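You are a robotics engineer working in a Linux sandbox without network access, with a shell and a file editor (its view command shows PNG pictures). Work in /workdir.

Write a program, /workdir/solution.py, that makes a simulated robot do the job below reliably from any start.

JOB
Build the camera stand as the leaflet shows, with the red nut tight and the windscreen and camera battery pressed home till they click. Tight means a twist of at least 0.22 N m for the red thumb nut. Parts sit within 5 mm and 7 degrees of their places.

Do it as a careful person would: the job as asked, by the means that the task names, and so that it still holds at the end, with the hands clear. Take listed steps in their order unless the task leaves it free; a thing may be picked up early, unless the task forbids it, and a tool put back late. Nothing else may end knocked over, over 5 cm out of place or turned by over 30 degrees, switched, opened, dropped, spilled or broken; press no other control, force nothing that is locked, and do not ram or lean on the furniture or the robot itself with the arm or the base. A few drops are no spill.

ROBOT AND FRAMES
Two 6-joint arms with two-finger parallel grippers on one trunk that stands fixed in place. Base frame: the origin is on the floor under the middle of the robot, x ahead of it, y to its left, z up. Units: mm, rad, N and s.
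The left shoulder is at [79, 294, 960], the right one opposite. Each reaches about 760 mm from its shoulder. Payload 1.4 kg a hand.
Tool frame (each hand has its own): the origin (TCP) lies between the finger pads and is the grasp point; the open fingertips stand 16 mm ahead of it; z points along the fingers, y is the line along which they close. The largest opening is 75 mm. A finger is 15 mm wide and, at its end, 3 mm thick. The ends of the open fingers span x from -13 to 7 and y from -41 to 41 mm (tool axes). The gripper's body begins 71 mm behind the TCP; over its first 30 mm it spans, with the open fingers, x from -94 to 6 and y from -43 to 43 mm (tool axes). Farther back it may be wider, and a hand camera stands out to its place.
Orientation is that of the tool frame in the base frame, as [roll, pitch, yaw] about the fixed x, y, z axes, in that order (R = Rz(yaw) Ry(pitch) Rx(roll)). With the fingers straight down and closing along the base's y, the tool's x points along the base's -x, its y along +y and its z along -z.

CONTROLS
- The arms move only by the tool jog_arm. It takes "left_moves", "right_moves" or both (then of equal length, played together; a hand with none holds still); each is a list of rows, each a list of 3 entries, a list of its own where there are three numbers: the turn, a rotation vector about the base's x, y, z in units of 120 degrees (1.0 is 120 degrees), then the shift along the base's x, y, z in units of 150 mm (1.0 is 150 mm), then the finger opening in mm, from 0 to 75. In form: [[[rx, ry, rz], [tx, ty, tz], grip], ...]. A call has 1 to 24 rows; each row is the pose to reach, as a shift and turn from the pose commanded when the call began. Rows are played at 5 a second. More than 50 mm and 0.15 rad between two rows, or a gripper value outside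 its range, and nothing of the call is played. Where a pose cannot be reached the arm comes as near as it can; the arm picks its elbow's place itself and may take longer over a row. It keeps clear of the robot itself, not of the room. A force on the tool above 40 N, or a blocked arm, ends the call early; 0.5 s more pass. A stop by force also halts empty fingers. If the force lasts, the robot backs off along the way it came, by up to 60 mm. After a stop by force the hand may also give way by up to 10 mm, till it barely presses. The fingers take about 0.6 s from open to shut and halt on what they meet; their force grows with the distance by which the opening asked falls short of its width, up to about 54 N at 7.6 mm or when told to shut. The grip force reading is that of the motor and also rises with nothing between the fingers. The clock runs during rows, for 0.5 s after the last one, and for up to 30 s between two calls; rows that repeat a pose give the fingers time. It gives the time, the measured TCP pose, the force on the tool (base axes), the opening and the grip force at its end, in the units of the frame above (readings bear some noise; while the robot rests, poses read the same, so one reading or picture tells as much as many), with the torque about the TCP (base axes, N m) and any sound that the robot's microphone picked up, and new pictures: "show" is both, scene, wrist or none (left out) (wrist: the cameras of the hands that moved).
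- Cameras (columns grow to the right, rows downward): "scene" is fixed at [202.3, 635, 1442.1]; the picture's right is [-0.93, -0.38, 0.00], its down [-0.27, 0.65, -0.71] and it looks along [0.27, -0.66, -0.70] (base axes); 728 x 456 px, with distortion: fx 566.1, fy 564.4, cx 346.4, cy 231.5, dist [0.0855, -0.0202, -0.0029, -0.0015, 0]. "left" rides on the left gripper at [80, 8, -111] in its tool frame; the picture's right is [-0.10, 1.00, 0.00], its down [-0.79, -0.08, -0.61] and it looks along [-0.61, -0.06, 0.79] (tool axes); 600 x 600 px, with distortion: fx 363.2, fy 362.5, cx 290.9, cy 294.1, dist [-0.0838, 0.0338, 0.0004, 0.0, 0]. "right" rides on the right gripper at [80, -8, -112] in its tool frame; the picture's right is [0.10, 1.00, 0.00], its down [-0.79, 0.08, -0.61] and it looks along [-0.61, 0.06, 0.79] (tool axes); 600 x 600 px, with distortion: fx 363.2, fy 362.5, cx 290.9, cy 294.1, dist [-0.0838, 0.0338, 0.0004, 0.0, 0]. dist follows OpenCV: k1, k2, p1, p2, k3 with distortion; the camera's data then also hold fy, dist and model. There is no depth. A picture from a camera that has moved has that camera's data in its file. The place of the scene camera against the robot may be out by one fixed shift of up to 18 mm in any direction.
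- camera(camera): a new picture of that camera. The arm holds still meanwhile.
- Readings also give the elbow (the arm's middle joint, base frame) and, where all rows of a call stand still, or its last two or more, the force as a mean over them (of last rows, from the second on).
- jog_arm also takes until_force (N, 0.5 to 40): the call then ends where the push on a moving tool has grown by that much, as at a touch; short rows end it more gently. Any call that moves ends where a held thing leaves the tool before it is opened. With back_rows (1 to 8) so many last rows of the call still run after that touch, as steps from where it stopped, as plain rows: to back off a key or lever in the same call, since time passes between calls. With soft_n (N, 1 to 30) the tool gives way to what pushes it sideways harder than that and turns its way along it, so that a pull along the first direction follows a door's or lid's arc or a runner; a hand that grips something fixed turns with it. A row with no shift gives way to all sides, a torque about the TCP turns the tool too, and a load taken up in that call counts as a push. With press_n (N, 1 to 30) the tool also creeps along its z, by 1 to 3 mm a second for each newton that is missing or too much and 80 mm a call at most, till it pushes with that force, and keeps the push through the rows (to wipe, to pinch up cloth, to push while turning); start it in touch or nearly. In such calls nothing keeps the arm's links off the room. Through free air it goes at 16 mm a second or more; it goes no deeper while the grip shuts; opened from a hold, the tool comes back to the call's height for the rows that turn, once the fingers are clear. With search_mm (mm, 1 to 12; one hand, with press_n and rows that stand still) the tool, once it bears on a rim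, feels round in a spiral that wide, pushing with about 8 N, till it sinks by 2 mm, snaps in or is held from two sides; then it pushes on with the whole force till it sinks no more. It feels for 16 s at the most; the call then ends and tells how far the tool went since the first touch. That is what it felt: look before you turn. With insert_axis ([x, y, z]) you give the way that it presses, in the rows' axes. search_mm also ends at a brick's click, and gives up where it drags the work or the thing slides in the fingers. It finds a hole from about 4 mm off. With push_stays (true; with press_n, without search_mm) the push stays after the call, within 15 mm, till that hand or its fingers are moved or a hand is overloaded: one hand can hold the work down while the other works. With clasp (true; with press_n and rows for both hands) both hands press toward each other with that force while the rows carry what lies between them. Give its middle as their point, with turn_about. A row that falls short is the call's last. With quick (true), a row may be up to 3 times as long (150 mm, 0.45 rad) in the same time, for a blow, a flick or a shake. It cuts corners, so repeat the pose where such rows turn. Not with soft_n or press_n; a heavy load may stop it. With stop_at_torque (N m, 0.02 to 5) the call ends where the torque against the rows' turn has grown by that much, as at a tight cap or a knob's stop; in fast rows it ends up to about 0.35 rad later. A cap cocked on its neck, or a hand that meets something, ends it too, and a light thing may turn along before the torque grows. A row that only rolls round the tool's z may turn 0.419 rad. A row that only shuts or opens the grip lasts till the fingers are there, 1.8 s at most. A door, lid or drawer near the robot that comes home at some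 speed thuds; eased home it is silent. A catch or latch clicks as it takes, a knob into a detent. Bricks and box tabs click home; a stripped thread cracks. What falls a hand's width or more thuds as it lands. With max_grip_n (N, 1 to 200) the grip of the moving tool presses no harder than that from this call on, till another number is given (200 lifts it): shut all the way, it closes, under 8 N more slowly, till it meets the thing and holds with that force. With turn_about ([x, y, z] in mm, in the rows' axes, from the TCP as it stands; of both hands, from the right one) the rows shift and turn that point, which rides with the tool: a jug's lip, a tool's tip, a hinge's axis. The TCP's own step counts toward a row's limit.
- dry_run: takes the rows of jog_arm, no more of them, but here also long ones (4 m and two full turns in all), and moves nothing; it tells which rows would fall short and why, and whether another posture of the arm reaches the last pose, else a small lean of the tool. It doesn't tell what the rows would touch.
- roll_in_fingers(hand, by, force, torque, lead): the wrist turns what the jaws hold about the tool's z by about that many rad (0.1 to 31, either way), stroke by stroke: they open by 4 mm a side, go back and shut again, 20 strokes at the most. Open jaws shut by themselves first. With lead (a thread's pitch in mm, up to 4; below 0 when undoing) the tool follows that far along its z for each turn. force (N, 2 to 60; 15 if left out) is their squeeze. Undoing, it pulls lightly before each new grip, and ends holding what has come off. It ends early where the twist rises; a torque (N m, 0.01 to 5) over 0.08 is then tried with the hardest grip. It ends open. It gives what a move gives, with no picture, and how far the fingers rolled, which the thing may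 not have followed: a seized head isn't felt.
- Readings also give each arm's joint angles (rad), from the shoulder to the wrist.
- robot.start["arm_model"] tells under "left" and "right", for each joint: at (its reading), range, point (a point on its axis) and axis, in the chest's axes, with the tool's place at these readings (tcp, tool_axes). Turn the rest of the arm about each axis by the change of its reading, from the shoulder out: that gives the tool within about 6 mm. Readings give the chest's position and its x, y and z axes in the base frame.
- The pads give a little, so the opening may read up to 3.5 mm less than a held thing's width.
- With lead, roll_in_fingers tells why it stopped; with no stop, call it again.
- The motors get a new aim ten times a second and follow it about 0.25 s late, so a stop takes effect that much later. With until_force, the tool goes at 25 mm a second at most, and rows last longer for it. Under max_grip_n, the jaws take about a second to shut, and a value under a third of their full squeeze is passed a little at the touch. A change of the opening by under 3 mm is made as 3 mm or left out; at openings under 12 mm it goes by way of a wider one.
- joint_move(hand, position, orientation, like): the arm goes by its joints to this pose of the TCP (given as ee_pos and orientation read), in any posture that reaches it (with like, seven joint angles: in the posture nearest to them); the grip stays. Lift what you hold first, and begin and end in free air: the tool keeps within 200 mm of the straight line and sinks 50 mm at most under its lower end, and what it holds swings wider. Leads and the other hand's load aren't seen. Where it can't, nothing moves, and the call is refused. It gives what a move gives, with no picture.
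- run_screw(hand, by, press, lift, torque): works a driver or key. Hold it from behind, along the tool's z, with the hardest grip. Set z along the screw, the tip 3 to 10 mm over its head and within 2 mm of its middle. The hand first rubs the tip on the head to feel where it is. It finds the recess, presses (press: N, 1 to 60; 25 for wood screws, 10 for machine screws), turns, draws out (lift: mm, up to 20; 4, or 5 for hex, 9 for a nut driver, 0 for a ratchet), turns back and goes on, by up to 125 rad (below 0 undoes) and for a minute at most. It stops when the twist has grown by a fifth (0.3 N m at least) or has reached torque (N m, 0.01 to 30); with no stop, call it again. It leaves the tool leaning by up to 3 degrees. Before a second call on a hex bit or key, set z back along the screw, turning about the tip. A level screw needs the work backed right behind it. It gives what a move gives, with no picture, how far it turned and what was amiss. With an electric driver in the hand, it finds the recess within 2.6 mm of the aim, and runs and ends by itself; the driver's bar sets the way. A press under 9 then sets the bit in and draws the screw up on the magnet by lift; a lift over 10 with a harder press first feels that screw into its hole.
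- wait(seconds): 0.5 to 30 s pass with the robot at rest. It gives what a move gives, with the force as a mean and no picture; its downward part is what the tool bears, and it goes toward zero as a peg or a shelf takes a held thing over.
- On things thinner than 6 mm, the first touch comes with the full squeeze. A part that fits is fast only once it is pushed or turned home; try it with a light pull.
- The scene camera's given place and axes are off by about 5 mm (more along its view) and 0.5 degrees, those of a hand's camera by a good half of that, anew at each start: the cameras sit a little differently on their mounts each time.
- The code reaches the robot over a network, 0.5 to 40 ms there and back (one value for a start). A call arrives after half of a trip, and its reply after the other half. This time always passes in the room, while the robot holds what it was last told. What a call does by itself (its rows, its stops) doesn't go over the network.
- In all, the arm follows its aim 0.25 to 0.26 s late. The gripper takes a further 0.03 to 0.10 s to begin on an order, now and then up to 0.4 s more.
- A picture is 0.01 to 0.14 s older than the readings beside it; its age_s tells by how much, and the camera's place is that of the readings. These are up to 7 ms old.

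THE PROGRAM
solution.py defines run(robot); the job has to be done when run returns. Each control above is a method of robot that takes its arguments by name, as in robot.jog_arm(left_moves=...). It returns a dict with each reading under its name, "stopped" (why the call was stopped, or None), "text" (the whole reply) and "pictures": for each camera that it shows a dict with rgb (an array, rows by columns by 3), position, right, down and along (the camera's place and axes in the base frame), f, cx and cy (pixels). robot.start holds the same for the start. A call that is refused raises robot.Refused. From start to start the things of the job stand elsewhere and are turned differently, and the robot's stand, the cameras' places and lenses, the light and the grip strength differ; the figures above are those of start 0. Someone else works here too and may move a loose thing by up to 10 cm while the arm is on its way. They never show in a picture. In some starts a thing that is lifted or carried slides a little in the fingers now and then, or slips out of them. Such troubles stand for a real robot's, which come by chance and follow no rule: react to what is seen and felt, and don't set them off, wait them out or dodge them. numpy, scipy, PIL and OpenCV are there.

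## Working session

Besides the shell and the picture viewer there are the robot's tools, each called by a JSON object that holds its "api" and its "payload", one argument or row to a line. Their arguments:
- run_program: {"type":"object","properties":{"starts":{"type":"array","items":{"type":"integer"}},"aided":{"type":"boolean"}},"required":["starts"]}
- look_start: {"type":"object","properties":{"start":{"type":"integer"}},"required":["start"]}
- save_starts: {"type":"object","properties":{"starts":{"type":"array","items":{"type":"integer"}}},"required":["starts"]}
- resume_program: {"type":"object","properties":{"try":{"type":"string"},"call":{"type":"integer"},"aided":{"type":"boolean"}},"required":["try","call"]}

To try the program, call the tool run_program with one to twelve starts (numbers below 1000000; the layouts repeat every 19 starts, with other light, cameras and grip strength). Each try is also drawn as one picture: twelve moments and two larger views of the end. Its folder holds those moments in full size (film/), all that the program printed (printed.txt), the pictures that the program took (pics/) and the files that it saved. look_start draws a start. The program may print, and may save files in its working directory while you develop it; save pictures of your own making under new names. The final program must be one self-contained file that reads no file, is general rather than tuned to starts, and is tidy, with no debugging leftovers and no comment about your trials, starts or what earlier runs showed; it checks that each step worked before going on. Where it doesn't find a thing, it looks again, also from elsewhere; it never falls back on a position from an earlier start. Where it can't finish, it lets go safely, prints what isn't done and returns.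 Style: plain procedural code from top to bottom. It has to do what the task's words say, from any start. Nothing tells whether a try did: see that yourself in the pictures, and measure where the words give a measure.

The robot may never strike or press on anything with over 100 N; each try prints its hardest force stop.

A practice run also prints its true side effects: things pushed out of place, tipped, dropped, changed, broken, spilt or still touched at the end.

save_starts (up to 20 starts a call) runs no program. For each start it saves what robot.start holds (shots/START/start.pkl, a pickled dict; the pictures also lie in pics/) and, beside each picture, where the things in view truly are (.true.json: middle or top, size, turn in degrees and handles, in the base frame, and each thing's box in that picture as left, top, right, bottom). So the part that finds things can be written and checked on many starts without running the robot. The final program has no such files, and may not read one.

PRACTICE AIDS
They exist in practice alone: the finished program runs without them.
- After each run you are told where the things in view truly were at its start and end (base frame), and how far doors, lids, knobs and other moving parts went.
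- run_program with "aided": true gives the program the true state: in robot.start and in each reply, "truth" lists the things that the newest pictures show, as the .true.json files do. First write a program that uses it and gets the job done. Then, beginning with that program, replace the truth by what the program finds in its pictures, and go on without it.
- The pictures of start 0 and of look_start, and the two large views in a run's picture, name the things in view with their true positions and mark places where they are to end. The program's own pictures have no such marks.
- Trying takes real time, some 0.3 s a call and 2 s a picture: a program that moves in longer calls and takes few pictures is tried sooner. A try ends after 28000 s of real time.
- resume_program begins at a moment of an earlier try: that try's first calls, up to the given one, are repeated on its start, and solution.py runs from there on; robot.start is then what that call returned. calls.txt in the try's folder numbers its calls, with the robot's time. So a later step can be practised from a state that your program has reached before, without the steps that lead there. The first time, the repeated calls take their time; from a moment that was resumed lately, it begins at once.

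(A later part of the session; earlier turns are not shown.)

View /workdir/tmp/m.png

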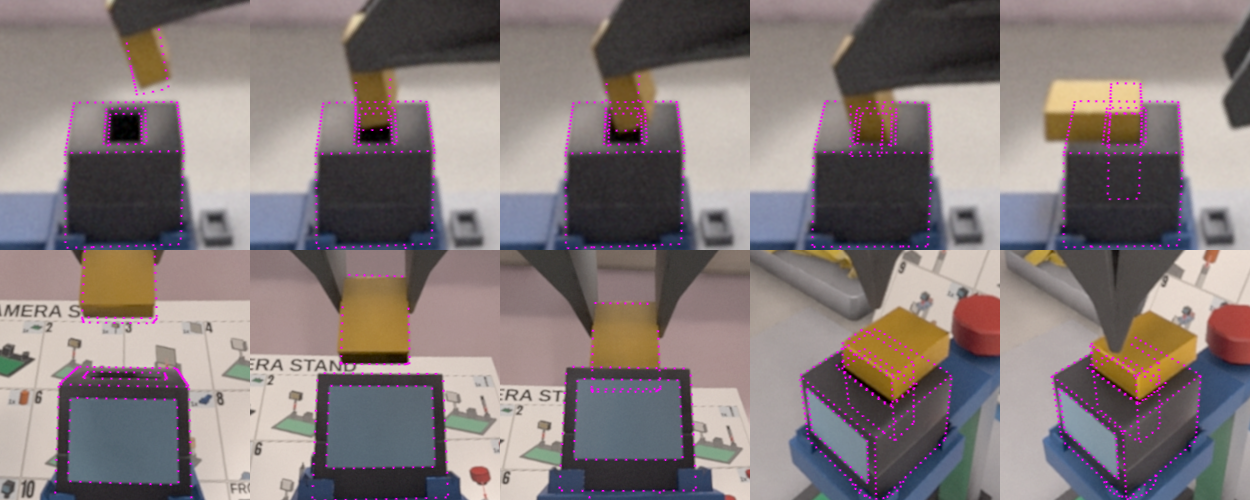

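```bash
cd /workdir && for d in runs/0[2-5]*/; do [ -f $d/log.txt ] && grep -q "DONE battery" $d/log.txt && grep -q "STATE lamp " $d/log.txt && echo "$(grep -c 'heard: snap' $d/log.txt) $(basename $d)"; done | awk '{c[$1]++; if($1!=2) print} END{for(k in c) print "snaps",k,c[k]}'; grep -h "heard" runs/0[2-5]*/log.txt | grep -o "heard: [^]']*" | sort | uniq -c; sed -n 40,152p src/d_vision.py
```

```text
1 048_start138
1 051_start168
snaps 1 2
snaps 2 118
    252 heard: snap
     20 heard: thud

def sample(image, places):
    flat = places.reshape(-1, 2).astype(np.float32)
    padded = np.vstack([flat, np.zeros((1024 - len(flat) % 1024, 2), np.float32)]).reshape(-1, 1024, 2)
    values = cv2.remap(image, padded, None, cv2.INTER_LINEAR, borderMode=cv2.BORDER_REPLICATE)
    return values.reshape((-1,) + image.shape[2:])[:len(flat)].reshape(places.shape[:-1] + image.shape[2:])


def in_sight(V, points, blockers):
    """Which points lie in the picture with none of the blockers, each a solid, a pose and a growth, in the way."""
    T = lens_pose(V)
    seen = carry(inv(T), points)
    places = project(V, seen)
    clear = (seen[:, 2] > 25) & (places > 3).all(1) & (places < np.array(V.rgb.shape[1::-1]) - 4).all(1)
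    rays = unit(points - T[:3, 3])
    for S, pose, grow in blockers:
        middle = carry(pose, S.middle) - T[:3, 3]
        near = clear & (middle @ middle - np.maximum(rays @ middle, 0) ** 2 < (S.radius + grow + 1) ** 2)
        if near.any():
            back = inv(pose)
            clear[near] = ~hidden(S, carry(back, points[near]), carry(back, T[:3, 3]), grow)
    return clear


def edges_in_sight(V, S, pose, blockers):
    eye = carry(inv(pose), lens_pose(V)[:3, 3])
    toward = unit(eye - S.P)
    a, b = (toward * S.N1).sum(1), (toward * S.N2).sum(1)
    i = np.flatnonzero((((a > 0) != (b > 0)) & ~S.drawn) | (S.sharp & (a > 0.05) & (b > 0.05)))
    lifted = S.P[i] + np.where(S.sunk[i, None], 7, 0) * toward[i]
    return i[in_sight(V, carry(pose, lifted), [(S, pose, -0.25)] + blockers)]


# ---------------------------------------------------------------- fitting edges

def body(S, pose, hand=None, spread=None, pivot=None):
    """A shape at a pose in the kit frame, or in a hand's tool frame.

    With a spread it may be fitted: by about so many mm and degrees along and about the pivot's axes.
    """
    return SimpleNamespace(shape=S, pose=pose, hand=hand, spread=spread, rivals=[],
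                           pivot=frame(carry(pose, S.middle)) if pivot is None else pivot)


def find_edges(V, points, tangents, reach):
    """For model edge points in the camera's frame, the picture's strongest edges across them."""
    places = project(V, points)
    along = unit(project(V, points + 0.5 * tangents) - places)
    across = np.c_[-along[:, 1], along[:, 0]]
    steps = np.arange(-reach - 2, reach + 3.0)
    lines = places[:, None] + steps[:, None] * across[:, None]
    profile = sum(sample(V.tone, lines + k * along[:, None]) for k in (-1.5, 0, 1.5)) / 3
    slope = np.sqrt(((profile[:, 2:] - profile[:, :-2]) ** 2).mean(-1)) / 2
    a, b, c = slope[:, :-2], slope[:, 1:-1], slope[:, 2:]
    offsets = steps[2:-2] + np.clip(0.5 * (a - c) / np.minimum(a - 2 * b + c, -1e-6), -0.5, 0.5)
    pull = np.stack([((project(V, points + 0.01 * e) - places) * across).sum(1) / 0.01 for e in np.eye(3)], 1)
    return offsets, np.where((b > a) & (b >= c) & (b > 1.5), np.minimum(b, 12), 0), pull


def settle(views, bodies, sigmas, others=(), start=np.zeros(6)):
    """Moves the views' hands and the free bodies till the bodies' edges lie on those in the pictures.

    Each body is told how many of its edge points were in sight, how many were met, and how far it went.
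    """
    free = [b for b in bodies if b.spread is not None]
    slot = {id(item): slice(6 * k, 6 * k + 6) for k, item in enumerate(list(views) + free)}
    prior = block_diag(*[inv(V.doubt) for V in views],
                       *[np.diag(np.r_[b.spread[:3], np.radians(b.spread[3:])] ** -2.0) for b in free])
    x, first = np.zeros(len(prior)), {id(V): V.tool for V in views} | {id(b): b.pose for b in free}
    holder = {V.hand: V for V in views}
    x[:6], views[0].tool = start, nudge(views[0].tool, start)

    def parent(b):
        return holder[b.hand].tool if b.hand else np.eye(4)

    for turn_number, sigma in enumerate(sigmas):
        if turn_number % 3 == 0:
            sights = [(V, b, edges_in_sight(V, b.shape, parent(b) @ b.pose, [
                (o.shape, parent(o) @ o.pose, 0.0 if o.shape is KIT else 0.7) for o in [*bodies, *others] if o is not b
            ] + [(o.shape, V.tool @ o.pose if o.hand else o.pose, 1.0) for o in V.robot]))
                for V in views for b in bodies]
        H, g = prior.copy(), -prior @ x
        for b in bodies:
            b.seen = b.met = 0
        for V, b, i in sights:
            if len(i) < 3:
                continue
            to_lens = inv(lens_pose(V)) @ parent(b)
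            points = carry(to_lens @ b.pose, b.shape.P[i])
            offsets, peaks, pull = find_edges(V, points, b.shape.tangent[i] @ (to_lens @ b.pose)[:3, :3].T,
                                              int(2.5 * sigma) + 1)
            votes = peaks * np.exp(-offsets ** 2 / (2 * sigma ** 2))
            best = np.arange(len(i)), votes.argmax(1)
            weight = votes[best] / (votes.sum(1) + 1.5)
            b.seen += len(i)
            b.met += np.count_nonzero((np.abs(offsets[best]) < 1.2) & (weight > 0.25))
            J = np.zeros((len(i), len(x)))
            for item, F, sign in ((V, inv(V.mount), -1), (holder.get(b.hand), to_lens, 1), (b, to_lens @ b.pivot, 1)):
                if id(item) in slot:
                    local = pull @ F[:3, :3]
                    J[:, slot[id(item)]] += sign * np.c_[local, np.cross(carry(inv(F), points), local)]
            weighted = J.T * (0.2 * weight / sigma ** 2)
            H, g = H + weighted @ J, g + weighted @ offsets[best]
        x = x + np.linalg.solve(H, g)
        for V in views:
            V.tool = nudge(first[id(V)], x[slot[id(V)]])
        for b in free:
            b.pose = nudge(b.pivot, x[slot[id(b)]]) @ inv(b.pivot) @ first[id(b)]
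    doubt = inv(H)
    for item in [*views, *free]:
        item.went, item.left = x[slot[id(item)]], doubt[slot[id(item)], slot[id(item)]]
    for b in bodies:
        b.share = b.met / max(b.seen, 1)
```

```bash
cd /workdir && wc -l src/*.py && cat src/k_fitting.py src/z_run.py
```

```text
   235 src/a_geometry.py
   204 src/b_models.py
    58 src/c_arm.py
   152 src/d_vision.py
   105 src/e_hands.py
   228 src/f_motion.py
   166 src/g_looking.py
   327 src/h_finding.py
   293 src/i_grasps.py
   252 src/j_handling.py
   265 src/k_fitting.py
   116 src/z_run.py
  2401 total


# ---------------------------------------------------------------- putting the parts in

def watch(job, hand, name):
    """Sets the free hand's camera to see the seat from aside, if it can; gives the hands that see it."""
    S, watcher, tool = PARTS[name], job.hands[OTHER[hand.name]], tool_pose(hand)
    entry = raised(seat_of(job, name), S.depth)
    sight = unit((tool @ hand.mount)[:3, 3] - entry[:3, 3])
    keep_off = [(grown(part_of_arm, 22), pose)
                for T in (tool, raised(tool, -S.depth - 20), backed(raised(tool, -S.depth - 20), APPROACH))
                for part_of_arm, pose in arm_solids(hand, postures_for(hand, T)[0], WIDEST)]
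    try:
        travel(job, watcher, viewpoint(
            job, watcher, carry(entry, np.vstack([ring(8, 6, 3), ring(8, 6, 15)])), (190, 230, 280, 340),
            lambda back: 2.5 * np.abs(back @ sight) + 2 * np.abs(back[:, 2] - 0.42), (name,), keep_off), WIDEST)
    except Trouble:
        park(job, watcher)
        return [hand]
    return [hand, watcher]


def with_base(name, spread):
    return ({PARTS[name].base: SEATED} if PARTS[name].base in PARTS else {}) | {name: spread}


def misfit(job, hands, name, height):
    """Sees how the held part stands to its seat; gives the tool pose that has it so far above, and the step to that."""
    b, S, hand = job.things[name], PARTS[name], hands[0]
    seen = observe(job, hands, with_base(name, IN_HAND))[1]
    if not seen[name].good and not seen[name].hidden:
        raise Trouble(f"the {name} does not show in the {hand.name} hand")
    if S.base in seen and seen[S.base].seen > 100 and seen[S.base].share < 0.6:
        job.done -= set(list(PARTS)[list(PARTS).index(S.base):])
        raise Trouble(f"the {S.base} no longer shows in its place")
    pose = place_of(job, b)
    goal = raised(nearest_turn(S, seat_of(job, name), pose), height)
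    return goal @ inv(b.pose), apart(pose, goal)


def line_up(job, hands, name):
    """Brings the held part just over its seat's mouth; gives the tool pose in which it would be home."""
    hand, b, height = hands[0], job.things[name], PARTS[name].depth + 5
    for tolerance in (0.7, 0.9, 1.2, 1.4, 1.7, 2, np.inf):
        pose, step = misfit(job, hands, name, height)
        if max(np.linalg.norm(step[:2]), abs(step[2]) / 4, size(step)[1] / 2) < tolerance:
            return raised(pose, -height)
        home_in(job, hand, pose, b.pose[:3, 3])


def shake(job, hand, tip, radius):
    """Circles and twists a little about the commanded pose, so that a part pressed on a rim slips in."""
    lever, aim = frame(tip), hand.aim
    play(job, hand, [shove(aim @ lever, np.sin(t) * np.r_[radius * np.cos(7 * t), radius * np.sin(7 * t), 0, 0, 0,
                                                        0.05 * np.sin(5 * t)]) @ inv(lever)
                     for t in np.linspace(0, np.pi, 24)])


def clicked(job):
    return "snap" in job.heard or "click" in job.heard


def ease_off(job, hand):
    play(job, hand, steps_to(hand.aim, apart(hand.aim, hand.read), 4, 0.03))


def sink(job, hand, home):
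    """Lowers the held part into its seat, shaking it on the rim and leaning on it inside; gives the height left."""
    S, tip = PARTS[hand.load], job.things[hand.load].pose[:3, 3]

    def height():
        return carry(tool_pose(hand), tip)[2] - carry(home, tip)[2]

    start, slack, top = tool_pose(hand), apart(hand.read, hand.aim), height()
    held_by_edges, snaps_in = hand.held_width > 10 * np.ptp(S.corners, axis=0).min(), S.clicks and not S.give
    now, force, shakes, job.heard = top, 0, [] if held_by_edges else [2, 3.5], ""
    for _ in range(30):
        outside = now > S.rim - 1.5
        goal = max(now - (4 if force else 11), S.rim - (1 if force else 4) if outside else S.slack - 2)
        aim = leaning(hand, shove(reading_at(hand, raised(start, goal - top)), slack), tip, force)
        play(job, hand, steps_to(hand.aim, apart(hand.aim, aim), 2, 0.02) + [aim] * 2)
        before, now = now, height()
        if clicked(job) or now < S.slack + 1.5 + force / 3 and not snaps_in:
            break
        if before - now > 2:
            continue
        if now < S.rim - 2 or not force:
            force += 2
        elif shakes:
            shake(job, hand, tip, shakes.pop(0))
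            now = height()
        else:
            break
        if force > S.push or hand.force[2] > 30:
            break
    if S.clicks and clicked(job):
        job.fast.add(hand.load)
    if force:
        ease_off(job, hand)
    return now


def is_seated(job, name):
    S = PARTS[name]
    return not differ(S, job.things[name].pose, seat_of(job, name), *((5, 9) if name in job.fast else S.play))


def height_in_seat(job, name):
    """How far a part that stands in its seat is from home; inf if it is held, stands askew or lies elsewhere."""
    b, seat = job.things[name], seat_of(job, name)
    step = apart(seat, nearest_turn(b.shape, b.pose, seat))
    inside = np.linalg.norm(step[:2]) < 5 and -8 < step[2] < b.shape.rim - 2 and size(step)[1] < 9
    return step[2] if inside and b.hand is None else np.inf


def inspect(job, hands, name):
    """Sees where a part that was let go has come to rest and which way it faces, if need be from elsewhere."""
    b, S = job.things[name], PARTS[name]
    views, bodies = observe(job, hands, with_base(name, SETTLING))
    if not bodies[name].good:
        hunt(job, name)
    elif S.ways:
        b.rivals = [(20 * (k == 0), b.pose @ T) for k, T in enumerate(S.ways)]
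        weigh_rivals(job, name, views)
    if S.ways:
        make_sure(job, name)


def put_in(job, name):
    """Brings the held part into its seat and lets it go."""
    b, S = job.things[name], PARTS[name]
    hand = job.hands[b.hand]
    park(job, job.hands[OTHER[hand.name]])
    travel(job, hand, raised(seat_of(job, name), S.depth + 20) @ inv(b.pose))
    hands = watch(job, hand, name)
    for _ in range(3):
        home = line_up(job, hands, name)
        if sink(job, hand, home) < S.rim - 4 or name in job.fast:
            break
        glide(job, hand, raised(home, S.depth + 14), 4)
    else:
        raise Trouble(f"the {name} does not enter its seat")
    if name not in job.fast:
        step = misfit(job, hands, name, 0)[1]
        if -step[2] > S.rim - 2 or abs(step[1]) > 3.5 or size(step)[1] > 13:
            raise Trouble(f"the {name} slid in the fingers instead of entering its seat")
    let_go(job, hand)
    inspect(job, hands, name)


def press_home(job, name):
    """Presses on a part's top with the shut fingertips, harder and harder, till it clicks."""
    b, S, tip = job.things[name], PARTS[name], np.array([5.6, 0, FINGERTIP])
    top = frame(carry(b.pose, S.corners[:, 2].max() * Z))
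    tools = np.array([top @ spin(Z, heading) @ spin(Y, 180 - tilt) @ frame(-tip)
                      for heading in range(-90, 91, 10) for tilt in range(10, 61, 5)])
    costs = {side: tool_costs(hand, tools, np.zeros(len(tools)), 25, obstacles(job, hand, (name,), False), 0)
             + np.linalg.norm(twists(hand, postures_for(hand, tools), tip)[:, 3:], axis=1) / 40
             for side, hand in job.hands.items()}
    hand = job.hands[min(HANDS, key=lambda side: costs[side].min())]
    if costs[hand.name].min() == np.inf:
        raise Trouble(f"the {name} cannot be pressed home")
    pose = tools[costs[hand.name].argmin()]
    park(job, job.hands[OTHER[hand.name]])
    travel(job, hand, raised(pose, 20), 0)
    observe(job, [hand], with_base(name, SETTLING))
    pose = frame(carry(b.pose, S.corners[:, 2].max() * Z)) @ inv(top) @ pose
    home_in(job, hand, raised(pose, 3), tip)
    spot, base, job.heard = carry(reading_at(hand, pose), tip), hand.aim, ""
    for force in range(2, 36 if S.clicks else 10, 3):
        miss = spot - carry(hand.read, tip)
        base = frame(miss * [0.5, 0.5, 0]) @ raised(base, carry(hand.read, tip)[2] - 2 - carry(base, tip)[2])
        aim = leaning(hand, base, tip, force)
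        stopped = play(job, hand, steps_to(hand.aim, apart(hand.aim, aim), 2, 0.03) + [aim] * 3, may_stop=True)
        if clicked(job) or stopped or hand.force[2] > 33:
            break
    if clicked(job) or hand.force[2] > 28:
        job.fast.add(name)
    ease_off(job, hand)
    glide(job, hand, raised(tool_pose(hand), 25), 6)
    inspect(job, [hand], name)


TIGHT, NUT_PITCH = 0.38, 1.0
NUT_GRIP, NUT_TIP, NUT_OPENING = 16.0, np.array([0, 0, FINGERTIP - 6]), 43.0


def round_nut(centre, tilt, headings):
    return np.array([frame(centre) @ spin(Z, heading) @ spin(Y, 180 - tilt) @ frame(-NUT_TIP) for heading in headings])


def widest_stroke(job):
    """The hand, its tilt and the headings, clockwise, that let it turn the nut farthest in one stroke."""
    centre, headings, best = carry(seat_of(job, "nut"), NUT_GRIP * Z), np.arange(120, -121, -6), (0,)
    for hand, tilt in product(job.hands.values(), (35, 40, 45, 50, 55)):
        tools = round_nut(centre, tilt, headings)
        free = tool_costs(hand, tools, np.full(len(tools), 33.0), 7, obstacles(job, hand, ("nut",), False), 10) < np.inf
        for stretch in np.split(np.arange(len(free)), np.flatnonzero(~free)):
            stretch = stretch[free[stretch]]
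            stretch = stretch[max(0, len(stretch) - 19) // 2:][:19]
            if len(stretch) - abs(tilt - 44) / 10 > best[0]:
                best = len(stretch) - abs(tilt - 44) / 10, hand, tilt, headings[stretch]
    if best[0] < 5:
        raise Trouble("no hand has room to turn the nut")
    return best[1:]


def twist_on(hand):
    return (hand.torque - np.cross(hand.read[:3, :3] @ NUT_TIP / 1000, hand.force))[2]


def screw_down(job):
    """Turns the nut stroke by stroke, at last in small steps, till it takes well over the twist that is asked."""
    b, spread = job.things["nut"], (0.5, 0.5, 2, 1, 1, 8)
    hand, tilt, headings = widest_stroke(job)
    park(job, job.hands[OTHER[hand.name]])
    travel(job, hand, backed(round_nut(carry(b.pose, NUT_GRIP * Z), tilt, headings)[0], 30), NUT_OPENING)
    observe(job, [hand], {"nut": spread, "post": SEATED})
    glide(job, hand, round_nut(carry(b.pose, NUT_GRIP * Z), tilt, headings)[0], 5)
    idle, near, twist = [0.15], False, 0
    for stroke in range(int(3600 / np.ptp(headings))):
        poses = [reading_at(hand, T) for T in round_nut(carry(b.pose, NUT_GRIP * Z), tilt, headings)]
        hand.grip = 0
        if near:
            set_grip(job, hand, 0, max_grip_n=200)
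            for pose in poses[1:]:
                play(job, hand, [pose] * 3)
                twist = twist_on(hand) - np.median(idle)
                if twist > TIGHT:
                    break
        else:
            near = play(job, hand, [hand.aim, *poses[1:], poses[-1]], may_stop=True, max_grip_n=25, stop_at_torque=0.15)
            idle.append(twist_on(hand))
            near = near or idle[-1] > np.median(idle) + 0.12
        held = 28 < hand.width < 36
        if near:
            play(job, hand, [hand.read])
        if twist > TIGHT or not held:
            break
        hand.grip, k = NUT_OPENING, np.argmin([size(apart(hand.read, T))[1] for T in poses])
        play(job, hand, [hand.aim, *poses[k::-1], poses[0]], max_grip_n=200)
        b.pose = raised(b.pose, NUT_PITCH * (headings[k] - headings[0]) / 360)
        if stroke % 5 == 4:
            observe(job, [hand], {"nut": spread, "post": SEATED, "arm": SETTLING})
    hand.held_width = 34
    back_off(job, hand)
    observe(job, [hand], {"nut": spread, "post": SEATED, "arm": SETTLING})
    if not (held and twist > TIGHT):
        raise Trouble("the nut does not come tight")
    job.fast.add("nut")


def bring_home(job, name):
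    """Picks a part up, changes the grasp till it suits the seat, and puts the part in."""
    for _ in range(10):
        b = job.things[name]
        if b.hand is None:
            pick_up(job, name)
            continue
        (cost,), (turned,) = seating_costs(job, name, present_grasp(job, name))[b.hand]
        if cost < np.inf:
            b.pose = b.pose @ inv(turned)
            return put_in(job, name)
        regrasp(job, name)
    raise Trouble(f"the {name} does not come to lie well in a hand")


# ---------------------------------------------------------------- the job

ATTEMPTS = 7


def survey(job):
    """Finds the cameras' places on the hands, the kit and all the parts."""
    for hand in job.hands.values():
        hand.kit = frame((450, 50, 745))
        fit_mount(hand, view(job.robot.start["pictures"][hand.name], hand.name))
    job.things["unknown"] = body(solid([*LOW_THINGS.pieces, box(30, 190, 50, 300, 0, 192)]), np.eye(4))
    views = []
    park(job, job.hands["right"])
    for name, spots in (("left", ((-110, 150), (50, 280))), ("right", ((-120, -130), (0, -320), (130, -100)))):
        views.append(find_kit(job, name))
        hand = job.hands[name]
        if name == "left":
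            job.hands["right"].kit = hand.kit
        for spot in spots:
            travel(job, hand, viewpoint(job, hand, square(30, 30, 75, spot), (270, 320, 370), from_above))
            views.append(look(job, hand))
        park(job, hand)
    del job.things["unknown"]
    for name in ("post", "microphone", "diffuser", "nut", "arm", "windscreen", "battery", "lamp", "camera"):
        found = search(job, name, views, holder_poses(PARTS[name]))
        if found:
            adopt(job, name, found)
        else:
            attempt(job, hunt, name, views)


def attempt(job, step, *arguments):
    """Does a step and tells whether it went through."""
    try:
        step(job, *arguments)
        return True
    except (Trouble, job.robot.Refused, ValueError, LookupError, cv2.error) as trouble:
        print(f"{step.__name__}: {trouble}")
        return False


def get_clear(job, hand):
    """Takes a hand out of what it was doing: a loaded one rises, an empty one opens and draws back."""
    ease_off(job, hand)
    if hand.load in job.fast:
        let_go(job, hand)
    elif hand.load:
        withdraw(job, hand, raised(tool_pose(hand), PARTS[hand.load].depth + 15), 5)
    elif clearance(hand, posture(hand)[None], obstacles(job, hand), hand.width)[0] < 12 or hand.grip == 0:
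        hand.held_width = hand.width
        back_off(job, hand)


def recover(job, name, tries):
    """Frees the hands after trouble and finds out anew where the part is."""
    for hand in sorted(job.hands.values(), key=lambda hand: hand.load is not None):
        hand.shunned.append(tool_pose(hand))
        attempt(job, get_clear, hand)
    for hand in job.hands.values():
        if hand.load and (not attempt(job, check_hold, hand) or hand.load != name
                          or tries % 2 == 0 and PARTS[name].firm):
            put_aside(job, hand)
    if not any(hand.load for hand in job.hands.values()):
        hunt(job, name)


def mount(job, name, tries):
    """Does what is left to do for one part and checks the outcome."""
    S = PARTS[name]
    if tries:
        recover(job, name, tries)
    elif name not in job.things:
        hunt(job, name)
    if height_in_seat(job, name) == np.inf or tries % 3 == 2 and name != "nut" and not is_seated(job, name):
        job.fast.discard(name)
        bring_home(job, name)
    height = height_in_seat(job, name)
    if height < np.inf and name == "nut":
        screw_down(job)
    elif height < np.inf and (name not in job.fast if S.clicks else height > S.play[0] - 1):
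        press_home(job, name)
    if not is_seated(job, name) or S.clicks and name not in job.fast:
        raise Trouble(f"the {name} does not sit in its place")
    job.done.add(name)
    for hand in job.hands.values():
        hand.shunned = []


def build(job):
    """Works on the first part of the leaflet that is not in its place, till there is none."""
    tries = dict.fromkeys(PARTS, 0)
    while len(job.done) < len(PARTS):
        name = next(name for name in PARTS if name not in job.done)
        if tries[name] == ATTEMPTS:
            raise Trouble(f"giving up on the {name}")
        attempt(job, mount, name, tries[name])
        tries[name] += 1


def run(robot):
    """Builds the stand, frees the hands and tells how far it got."""
    job = SimpleNamespace(robot=robot, hands={name: new_hand(name, robot.start) for name in HANDS},
                          things={}, lost={}, fast=set(), done=set(), heard="")
    if attempt(job, survey):
        attempt(job, build)
    for hand in job.hands.values():
        if len(job.done) < len(PARTS):
            attempt(job, get_clear, hand)
        if hand.load:
            attempt(job, put_aside, hand)
    for hand in job.hands.values():
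        attempt(job, park, hand)
    left = [name for name in PARTS if name not in job.done]
    print("Not done: " + ", ".join(left) if left else "The camera stand is built.")
```

```bash
cd /workdir && cat src/h_finding.py
```

```text
# ---------------------------------------------------------------- finding the parts

WORK_AREA = (-200, 225, -480, 480)
LOOKOUTS = ((130, -100), (130, 130), (-110, 0), (-110, 200), (-120, -200), (40, 300), (40, -300), (-100, 380),
            (-100, -380), (170, -330))
LOW_THINGS = solid([box(-330, 330, -450, 450, 0, 70)])
HUES = {"red": (-6, 20), "orange": (-53, 15), "yellow": (-78, 13), "blue": (138, 25)}
PAST_THE_EDGE = box(-600, -186, -900, 900, -60, TABLE_TOP)
PLAIN = {"silver": 75, "white": 151}  # These are told from what lies round them, within so many pixels.
RESTING, HINTED = (3, 3, 2, 5, 5, 8), (1.5, 1.5, 2, 2, 2, 3)


def colour_map(V, colour):
    """From 1 where the picture has this colour to -1 where it has not."""
    if colour not in V.maps:
        r, g, b = np.log((V.rgb + 4) / (V.white + 4).astype(np.float32)).transpose(2, 0, 1)
        strength, light = np.hypot(r - g, b - g), np.maximum(np.maximum(r, g), b)
        if colour in HUES:
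            hue, width = HUES[colour]
            off_hue = np.abs(np.degrees(np.arctan2(b - g, r - g)) - hue)
            value = np.minimum((strength - 0.33) / 0.1, (width - off_hue) / 6)
        elif colour == "dark":
            value = np.minimum((-0.45 - light) / 0.15, np.where(covers_green(V), 1, (0.3 - strength) / 0.08))
        elif colour == "light":
            value = np.maximum((light + 0.6) / 0.12, (strength - 0.17) / 0.06)
        else:
            plate = region(V, KIT.pieces[2]) > 0
            usual = cv2.medianBlur(np.clip(80 * light * ~plate + 160, 0, 255).astype(np.uint8), PLAIN[colour])
            odd = light - (usual - 160.0) / 80
            odd = np.maximum(np.abs(odd) if colour == "silver" else odd,
                             cv2.medianBlur(np.uint8(100 * np.minimum(strength, 2)), 75) / 300)
            value = np.minimum((np.where(plate, (light + 0.95) / 3, odd) - 0.1) / 0.06, (0.25 - strength) / 0.08)
            value = np.where(covers_green(V), 1, value)
        V.maps[colour] = np.clip(value, -1, 1).astype(np.float32)
    return V.maps[colour]


def outline(V, piece, pose):
    """The outline of a convex piece in the picture, or None."""
    corners = np.vstack([piece["low"], piece["high"]]) if "low" in piece else piece["edges"][:, 0]
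    points = carry(inv(lens_pose(V)) @ pose, corners)
    points = points[points[:, 2] > 20]
    return cv2.convexHull(np.round(project(V, points)).astype(np.int32)) if len(points) > 2 else None


def region(V, piece):
    """1 where the picture shows a large fixed piece, else 0."""
    edge = np.concatenate([np.linspace(a, b, 12) for a, b in piece["edges"][:, :2]])
    image, polygon = np.zeros(V.rgb.shape[:2], np.float32), outline(V, dict(edges=edge[:, None]), np.eye(4))
    return image if polygon is None else cv2.fillConvexPoly(image, polygon, 1)


def covers_green(V):
    """Where something hides the plate's green patch, even if it has a green sheen from it."""
    inside = cv2.erode(region(V, KIT.pieces[0]), np.ones((5, 5))) > 0
    green = cv2.GaussianBlur(np.log((V.rgb[..., 1] + 4) / (V.rgb[..., 0] + 4)), (0, 0), 1)
    return inside & (green < 0.85 * np.median(np.r_[green[inside & (green > 0.5)], 0.8]))


def unexplained(V, colour, others):
    """1 where the picture may show a part of this colour, 0 where something known stands."""
    mask = np.ones(V.rgb.shape[:2], np.float32)
    if colour not in HUES:
        plate = region(V, KIT.pieces[2])
        mask = (1 - region(V, PAST_THE_EDGE)) * (1 - region(V, LEAFLET.pieces[0])) * (1 - plate)
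        mask = np.maximum(mask, cv2.erode(plate, np.ones((3, 3))) if colour in PLAIN else region(V, KIT.pieces[0]))
    known = [(p, np.eye(4)) for p in KIT.pieces[3:]]
    for piece, pose in known + [(p, body_pose(V, b)) for b in V.robot + others for p in b.shape.pieces]:
        polygon = outline(V, piece, pose) if "planes" in piece else None
        if polygon is not None:
            cv2.fillConvexPoly(mask, polygon, 0)
    return cv2.erode(mask, np.ones((5, 5)))


def figure(V, S, pose):
    """The part as the view would show it: 1 for its colour, 2 for its patch; and where that cut-out lies."""
    eye = carry(inv(pose), lens_pose(V)[:3, 3])
    polygons = [(outline(V, p, pose), 1 if "planes" in p else 2) for p in S.pieces if p.get("colour") == S.colour
                or p.get("colour") == S.patch and (unit(eye - p["edges"][:, 0]) * p["edges"][:, 2]).sum(1).max() > 0.15]
    if any(polygon is None for polygon, _ in polygons):
        return None, None
    x, y, width, height = cv2.boundingRect(np.vstack([polygon for polygon, _ in polygons]))
    if max(width, height) > 900:
        return None, None
    drawing = np.zeros((height, width), np.uint8)
    for polygon, value in polygons:
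        cv2.fillConvexPoly(drawing, polygon - (x, y), value)
    return drawing, np.array([x, y])


def cut_out(image, corner, shape_):
    return cv2.warpAffine(image, np.c_[np.eye(2), -corner], shape_[::-1], flags=cv2.INTER_NEAREST)


def colour_match(V, S, pose, mask):
    """For the part's body and its patch, the area (mm2) of the right colour less the rest; and the whole area."""
    drawing, corner = figure(V, S, pose)
    if drawing is None:
        return 0.0, 0.0, 0.0
    weight = cut_out(mask, corner, drawing.shape) * (np.linalg.norm(
        carry(pose, S.middle) - lens_pose(V)[:3, 3]) / V.lens[0, 0]) ** 2
    return *((cut_out(colour_map(V, colour), corner, drawing.shape) * weight)[drawing == value].sum()
             for value, colour in ((1, S.colour), (2, S.patch))), weight[drawing > 0].sum()


def seeds(S, views, masks):
    """The places with most of the part's colour, each after the view that shows it best and its mask."""
    grid = level_grid(WORK_AREA, 5, carry(S.rests[0], S.core)[2])
    flat = grid.reshape(-1, 3)
    images = [(colour_map(V, S.colour) + 0.7 + 2 * covers_green(V) * (S.colour not in HUES)) * mask
              for V, mask in zip(views, masks)]
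    maps = [(sample(cv2.GaussianBlur(image, (0, 0), 9), pixels(V, flat))
             * in_sight(V, flat, [])).reshape(grid.shape[:2]) for V, image in zip(views, images)]
    total = np.sum(maps, 0) * ~within(TRAY_AREA, grid, -10) * np.where(grid[..., 0] > BOARD[1], 0.6, 1)
    for _ in range(5):
        k = np.unravel_index(total.argmax(), total.shape)
        if total[k] < 0.25:
            return
        total[np.linalg.norm(grid - grid[k], axis=2) < 45] = 0
        best = np.argmax([m[k] / np.linalg.norm(lens_pose(V)[:3, 3] - grid[k]) ** 0.3 for m, V in zip(maps, views)])
        yield views[best], masks[best], grid[k]


def guesses(S, V, mask, seed):
    """For each side that the part can lie on, the ways in which its outline best covers its colour near a seed."""
    evidence, level, spot, kept = colour_map(V, S.colour) * mask, float(ground(seed)), pixels(V, seed), []
    patch = np.maximum(evidence, colour_map(V, S.patch) * mask * 0.5)
    for rest in S.rests:
        found = []
        for yaw in range(0, 360, 10):
            pose = spin(Z, yaw) @ rest
            core = carry(pose, S.core)
            drawing, corner = figure(V, S, frame(on_level(V, spot, level + core[2])[0] - core) @ pose)
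            if drawing is None:
                continue
            pad = max(drawing.shape) * 2 // 3
            window = np.add(drawing.shape, 2 * pad).tolist()
            stencils = ((np.float32(drawing == 1), evidence), (np.float32(drawing == 2), patch))
            match = sum(cv2.matchTemplate(cut_out(image, corner - pad, window), stencil, cv2.TM_CCORR)
                        for stencil, image in stencils if stencil.any())
            _, score, _, shift = cv2.minMaxLoc(match)
            there = on_level(V, spot + shift - pad, level + core[2])[0]
            found.append((score, frame(there - core + (ground(there) - level) * Z) @ pose))
        best = []
        for score, pose in sorted(found, key=lambda f: -f[0]):
            if len(best) < 4 and all(differ(S, pose, T, 15, 35) for _, T in best):
                best.append((score, pose))
        kept += best
    return [pose for score, pose in kept if score > 0.4 * max(score for score, _ in kept)]


def nearest_turn(S, pose, aim):
    """Of the poses in which the part looks as in this one, the one turned most like aim."""
    best = max((pose @ T for T in S.turns), key=lambda T: np.trace(T[:3, :3].T @ aim[:3, :3]))
    if S.round:
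        D = best[:3, :3].T @ aim[:3, :3]
        best = best @ spin(Z, np.degrees(np.arctan2(D[1, 0] - D[0, 1], D[0, 0] + D[1, 1])))
    return best


def offset(S, pose, aim):
    """How many mm and degrees a part is from where it should be."""
    pose = nearest_turn(S, pose, aim)
    return np.linalg.norm(carry(pose, S.middle) - carry(aim, S.middle)), size(apart(pose, aim))[1]


def twins(S, pose):
    """The other poses in which the part's coloured body fills the same room."""
    found = [pose]
    for T in S.twins:
        if all(differ(S, pose @ T, other, 6, 25) for other in found) and carry(pose @ T, S.corners)[:, 2].min() > -15:
            found.append(pose @ T)
    return found[1:]


def jostled(S, pose, seed):
    """Some poses near to this one."""
    core = frame(carry(pose, S.core))
    steps = np.random.default_rng(seed).normal(size=(6, 6)) * [4, 4, 4, 0.1 + 0.08 * seed, 0.1 + 0.08 * seed, 0.2]
    return [nudge(core, step) @ inv(core) @ pose for step in steps]


def differ(S, A, B, mm, degrees):
    shift, angle = offset(S, A, B)
    return shift > mm or angle > degrees


def depth_in_ground(S, pose):
    corners = carry(pose, S.corners)
    return (ground(corners, -3) - corners[:, 2]).max()


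def grounded(S, pose):
    """The pose, raised if need be till no corner lies under the ground."""
    return raised(pose, np.clip(depth_in_ground(S, pose), 0, 4))


def is_borne(S, pose, others):
    """Whether a part could stay at this pose: it rests on something and cuts into nothing but a hole's walls."""
    points = carry(pose, S.skin)
    gaps = np.min([distance(F, points) for F in FIXTURES]
                  + [distance(b.shape, carry(inv(b.pose), points)) for b in others], 0)
    cuts = (points[:, 2] - ground(points, -3)).min() < -3 or gaps.min() < -3 and abs(pose[2, 2]) < 0.95
    feet = points[np.minimum(gaps, points[:, 2] - ground(points, 3)) < 3, :2].astype(np.float32)
    return not cuts and len(feet) > 0 and cv2.pointPolygonTest(cv2.convexHull(feet), carry(pose, S.core)[:2], True) > -6


def hollow_match(V, S, pose, others):
    """For a part that is open at the bottom only: from 1 if the end in view fits that to -1 if it does not."""
    facing = unit(carry(inv(pose), lens_pose(V)[:3, 3]) - S.middle)[2]
    end = np.vstack([ring(radius, 24, 2 * S.middle[2] * (facing > 0)) for radius in range(1, 11)])
    blockers = [(b.shape, body_pose(V, b), 1) for b in [*V.robot, *others, body(KIT, np.eye(4))]]
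    clear = in_sight(V, carry(pose, end), blockers)
    if abs(facing) < 0.45 or clear.mean() < 0.7:
        return 0
    light = np.log(sample(V.rgb, pixels(V, carry(pose, end[clear])))[:, 0] + 4)
    slope = np.c_[end[clear, :2], np.ones(len(light))]
    uneven = np.std(light - slope @ np.linalg.lstsq(slope, light, rcond=None)[0])
    return -np.sign(facing) * np.clip(2 * np.log(uneven / 0.105 + 1e-3), -1, 1)


def rate(S, pose, views, masks, others, spread=RESTING):
    """Fits a guess to the views that show it and tells how well it agrees with them."""
    used = [k for k, V in enumerate(views) if in_sight(V, carry(pose, S.skin[::20]), [
        (b.shape, body_pose(V, b), 0) for b in V.robot]).mean() > 0.3]
    b = body(S, pose, spread=spread)
    b.score, b.share, b.match, b.patch, b.area, b.seen, b.borne = -np.inf, 0, 0, 0, 0, 0, False
    if used:
        settle([copy(views[k]) for k in used], [b], (4, 3, 3, 2, 1.5, 1, 1), [body(KIT, np.eye(4)), *others])
        match, b.patch, b.area = np.sum([colour_match(views[k], S, b.pose, masks[k]) for k in used], 0)
        usual_poses = [np.eye(4)] + [S.rests[0] @ T for T in S.turns]
        usual = any(np.abs(T[2, :3] - b.pose[2, :3]).max() < 0.5 for T in usual_poses)
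        sunk = np.clip(depth_in_ground(S, b.pose) - 2, 0, 6)
        b.match, b.pose = (match + b.patch) / max(b.area, 1), grounded(S, b.pose)
        b.borne = is_borne(S, b.pose, others)
        b.score = (b.met - 0.38 * b.seen + match / (40 if S.colour in PLAIN else 12) + b.patch / 12
                   + (10 + 0.02 * b.seen) * (int(usual) + 2 * int(b.borne) - sunk))
    return b


def plausible(b):
    if distance(LEAFLET, carry(b.pose, b.shape.middle)[None])[0] < -3:
        return False
    if b.shape.colour in PLAIN:
        return (b.patch > -20 and (b.area > 300 or b.spread == HINTED)
                and (b.seen > 50 and b.share > 0.68 if b.borne else b.seen > 150 and b.share > 0.85))
    return b.seen > 30 and any(b.share > share and b.match > match
                               for share, match in ((0.55, 0.25), (0.72, -0.3), (0.88, -0.6)))


def search(job, name, views, hints, first_new=0):
    """The ways in which all the views allow the part to lie, at the hints or in the new views; the best first."""
    S, others = PARTS[name], things_as_seen(job, [], (name,))
    masks = [unexplained(V, S.colour, others) for V in views]

    def rated(poses, spread=RESTING):
        return sorted((rate(S, pose, views, masks, others, spread) for pose in poses), key=lambda b: -b.score)

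    def improved(b):
        for again in range(3):
            if b.share > 0.4 and (b.share < 0.75 or not b.borne):
                b = max(b, *rated(jostled(S, b.pose, again)), key=lambda b: b.score)
        return b

    found = rated(hints, HINTED)
    found += map(improved, found[:1])
    for seed in seeds(S, views[first_new:], masks[first_new:]):
        if any(plausible(b) and b.share > 0.72 and b.borne for b in found):
            break
        first = rated(guesses(S, *seed))
        for b in map(improved, first[:3]):
            found += [b, *rated(twins(S, b.pose))]
        found += first[3:]
    found = sorted(filter(plausible, found), key=lambda b: -b.score)
    return [b for k, b in enumerate(found) if all(differ(S, b.pose, o.pose, 6, 25) for o in found[:k])]


def holder_poses(S):
    return [frame(S.holder[:3]) @ T for T in about_z(4 if len(S.turns) == 1 else 1)] if S.holder else []


def adopt(job, name, found):
    """Enters a part at its likeliest pose, along with the rival poses."""
    S, best = PARTS[name], found[0]
    job.things[name] = body(S, best.pose)
    job.things[name].rivals = ([(0, best.pose @ T) for T in either_way_up(2 * S.middle[2])] if S.hollow else
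                               [(b.score, b.pose) for b in found])


def hunt(job, name, views=()):
    """Looks for a part where it was last seen and then all over the table, and makes sure from a second side."""
    if name in job.things:
        forget(job, name)
    S, views, hints, spots = PARTS[name], list(views), holder_poses(PARTS[name]), [np.r_[spot, 50] for spot in LOOKOUTS]
    if name in job.lost:
        last = carry(job.lost[name], S.middle)
        hints += [job.lost[name], raised(job.lost[name], ground(last) - carry(job.lost[name], S.corners)[:, 2].min())]
        spots = [np.r_[last[:2], min(last[2], 50)], *sorted(spots, key=lambda spot: np.linalg.norm(spot - last))]
        if is_due(job, name) and np.linalg.norm((last - carry(seat_of(job, name), S.middle))[:2]) < 40:
            hints += [raised(seat_of(job, name), height) @ spin(axis, lean) for height in np.arange(0, S.rim + 4, 5)
                      for axis, lean in ((X, 0), (X, 8), (X, -8), (Y, 8), (Y, -8))]
            spots.insert(0, carry(seat_of(job, name), S.middle))
    for spot in spots:
        job.things["unknown"] = body(LOW_THINGS, np.eye(4))
        try:
            views.append(look_at(job, square(20, 20, spot[2], spot), (300, 350, 400, 250),
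                                 from_above if spot[2] <= 50 else aslant))
            found = search(job, name, views, hints, -1)
            for _ in range(2):
                if not found:
                    break
                adopt(job, name, found)
                core = carry(found[0].pose, S.core)
                sight = unit(lens_pose(views[-1])[:3, 3] - core)
                views.append(look_at(job, carry(found[0].pose, S.skin[::40]), (250, 300, 350),
                                     lambda back: aslant(back) + 3 * np.abs(back @ sight - 0.75), (name,)))
                found = search(job, name, views, [b.pose for b in found[:3]] + hints, -2)
                if found and np.linalg.norm(carry(found[0].pose, S.core) - core) < 30:
                    return adopt(job, name, found)
        except Trouble as trouble:
            print(f"while looking for the {name}: {trouble}")
        finally:
            del job.things["unknown"]
        job.things.pop(name, None)
    raise Trouble(f"the {name} is not to be found")
```

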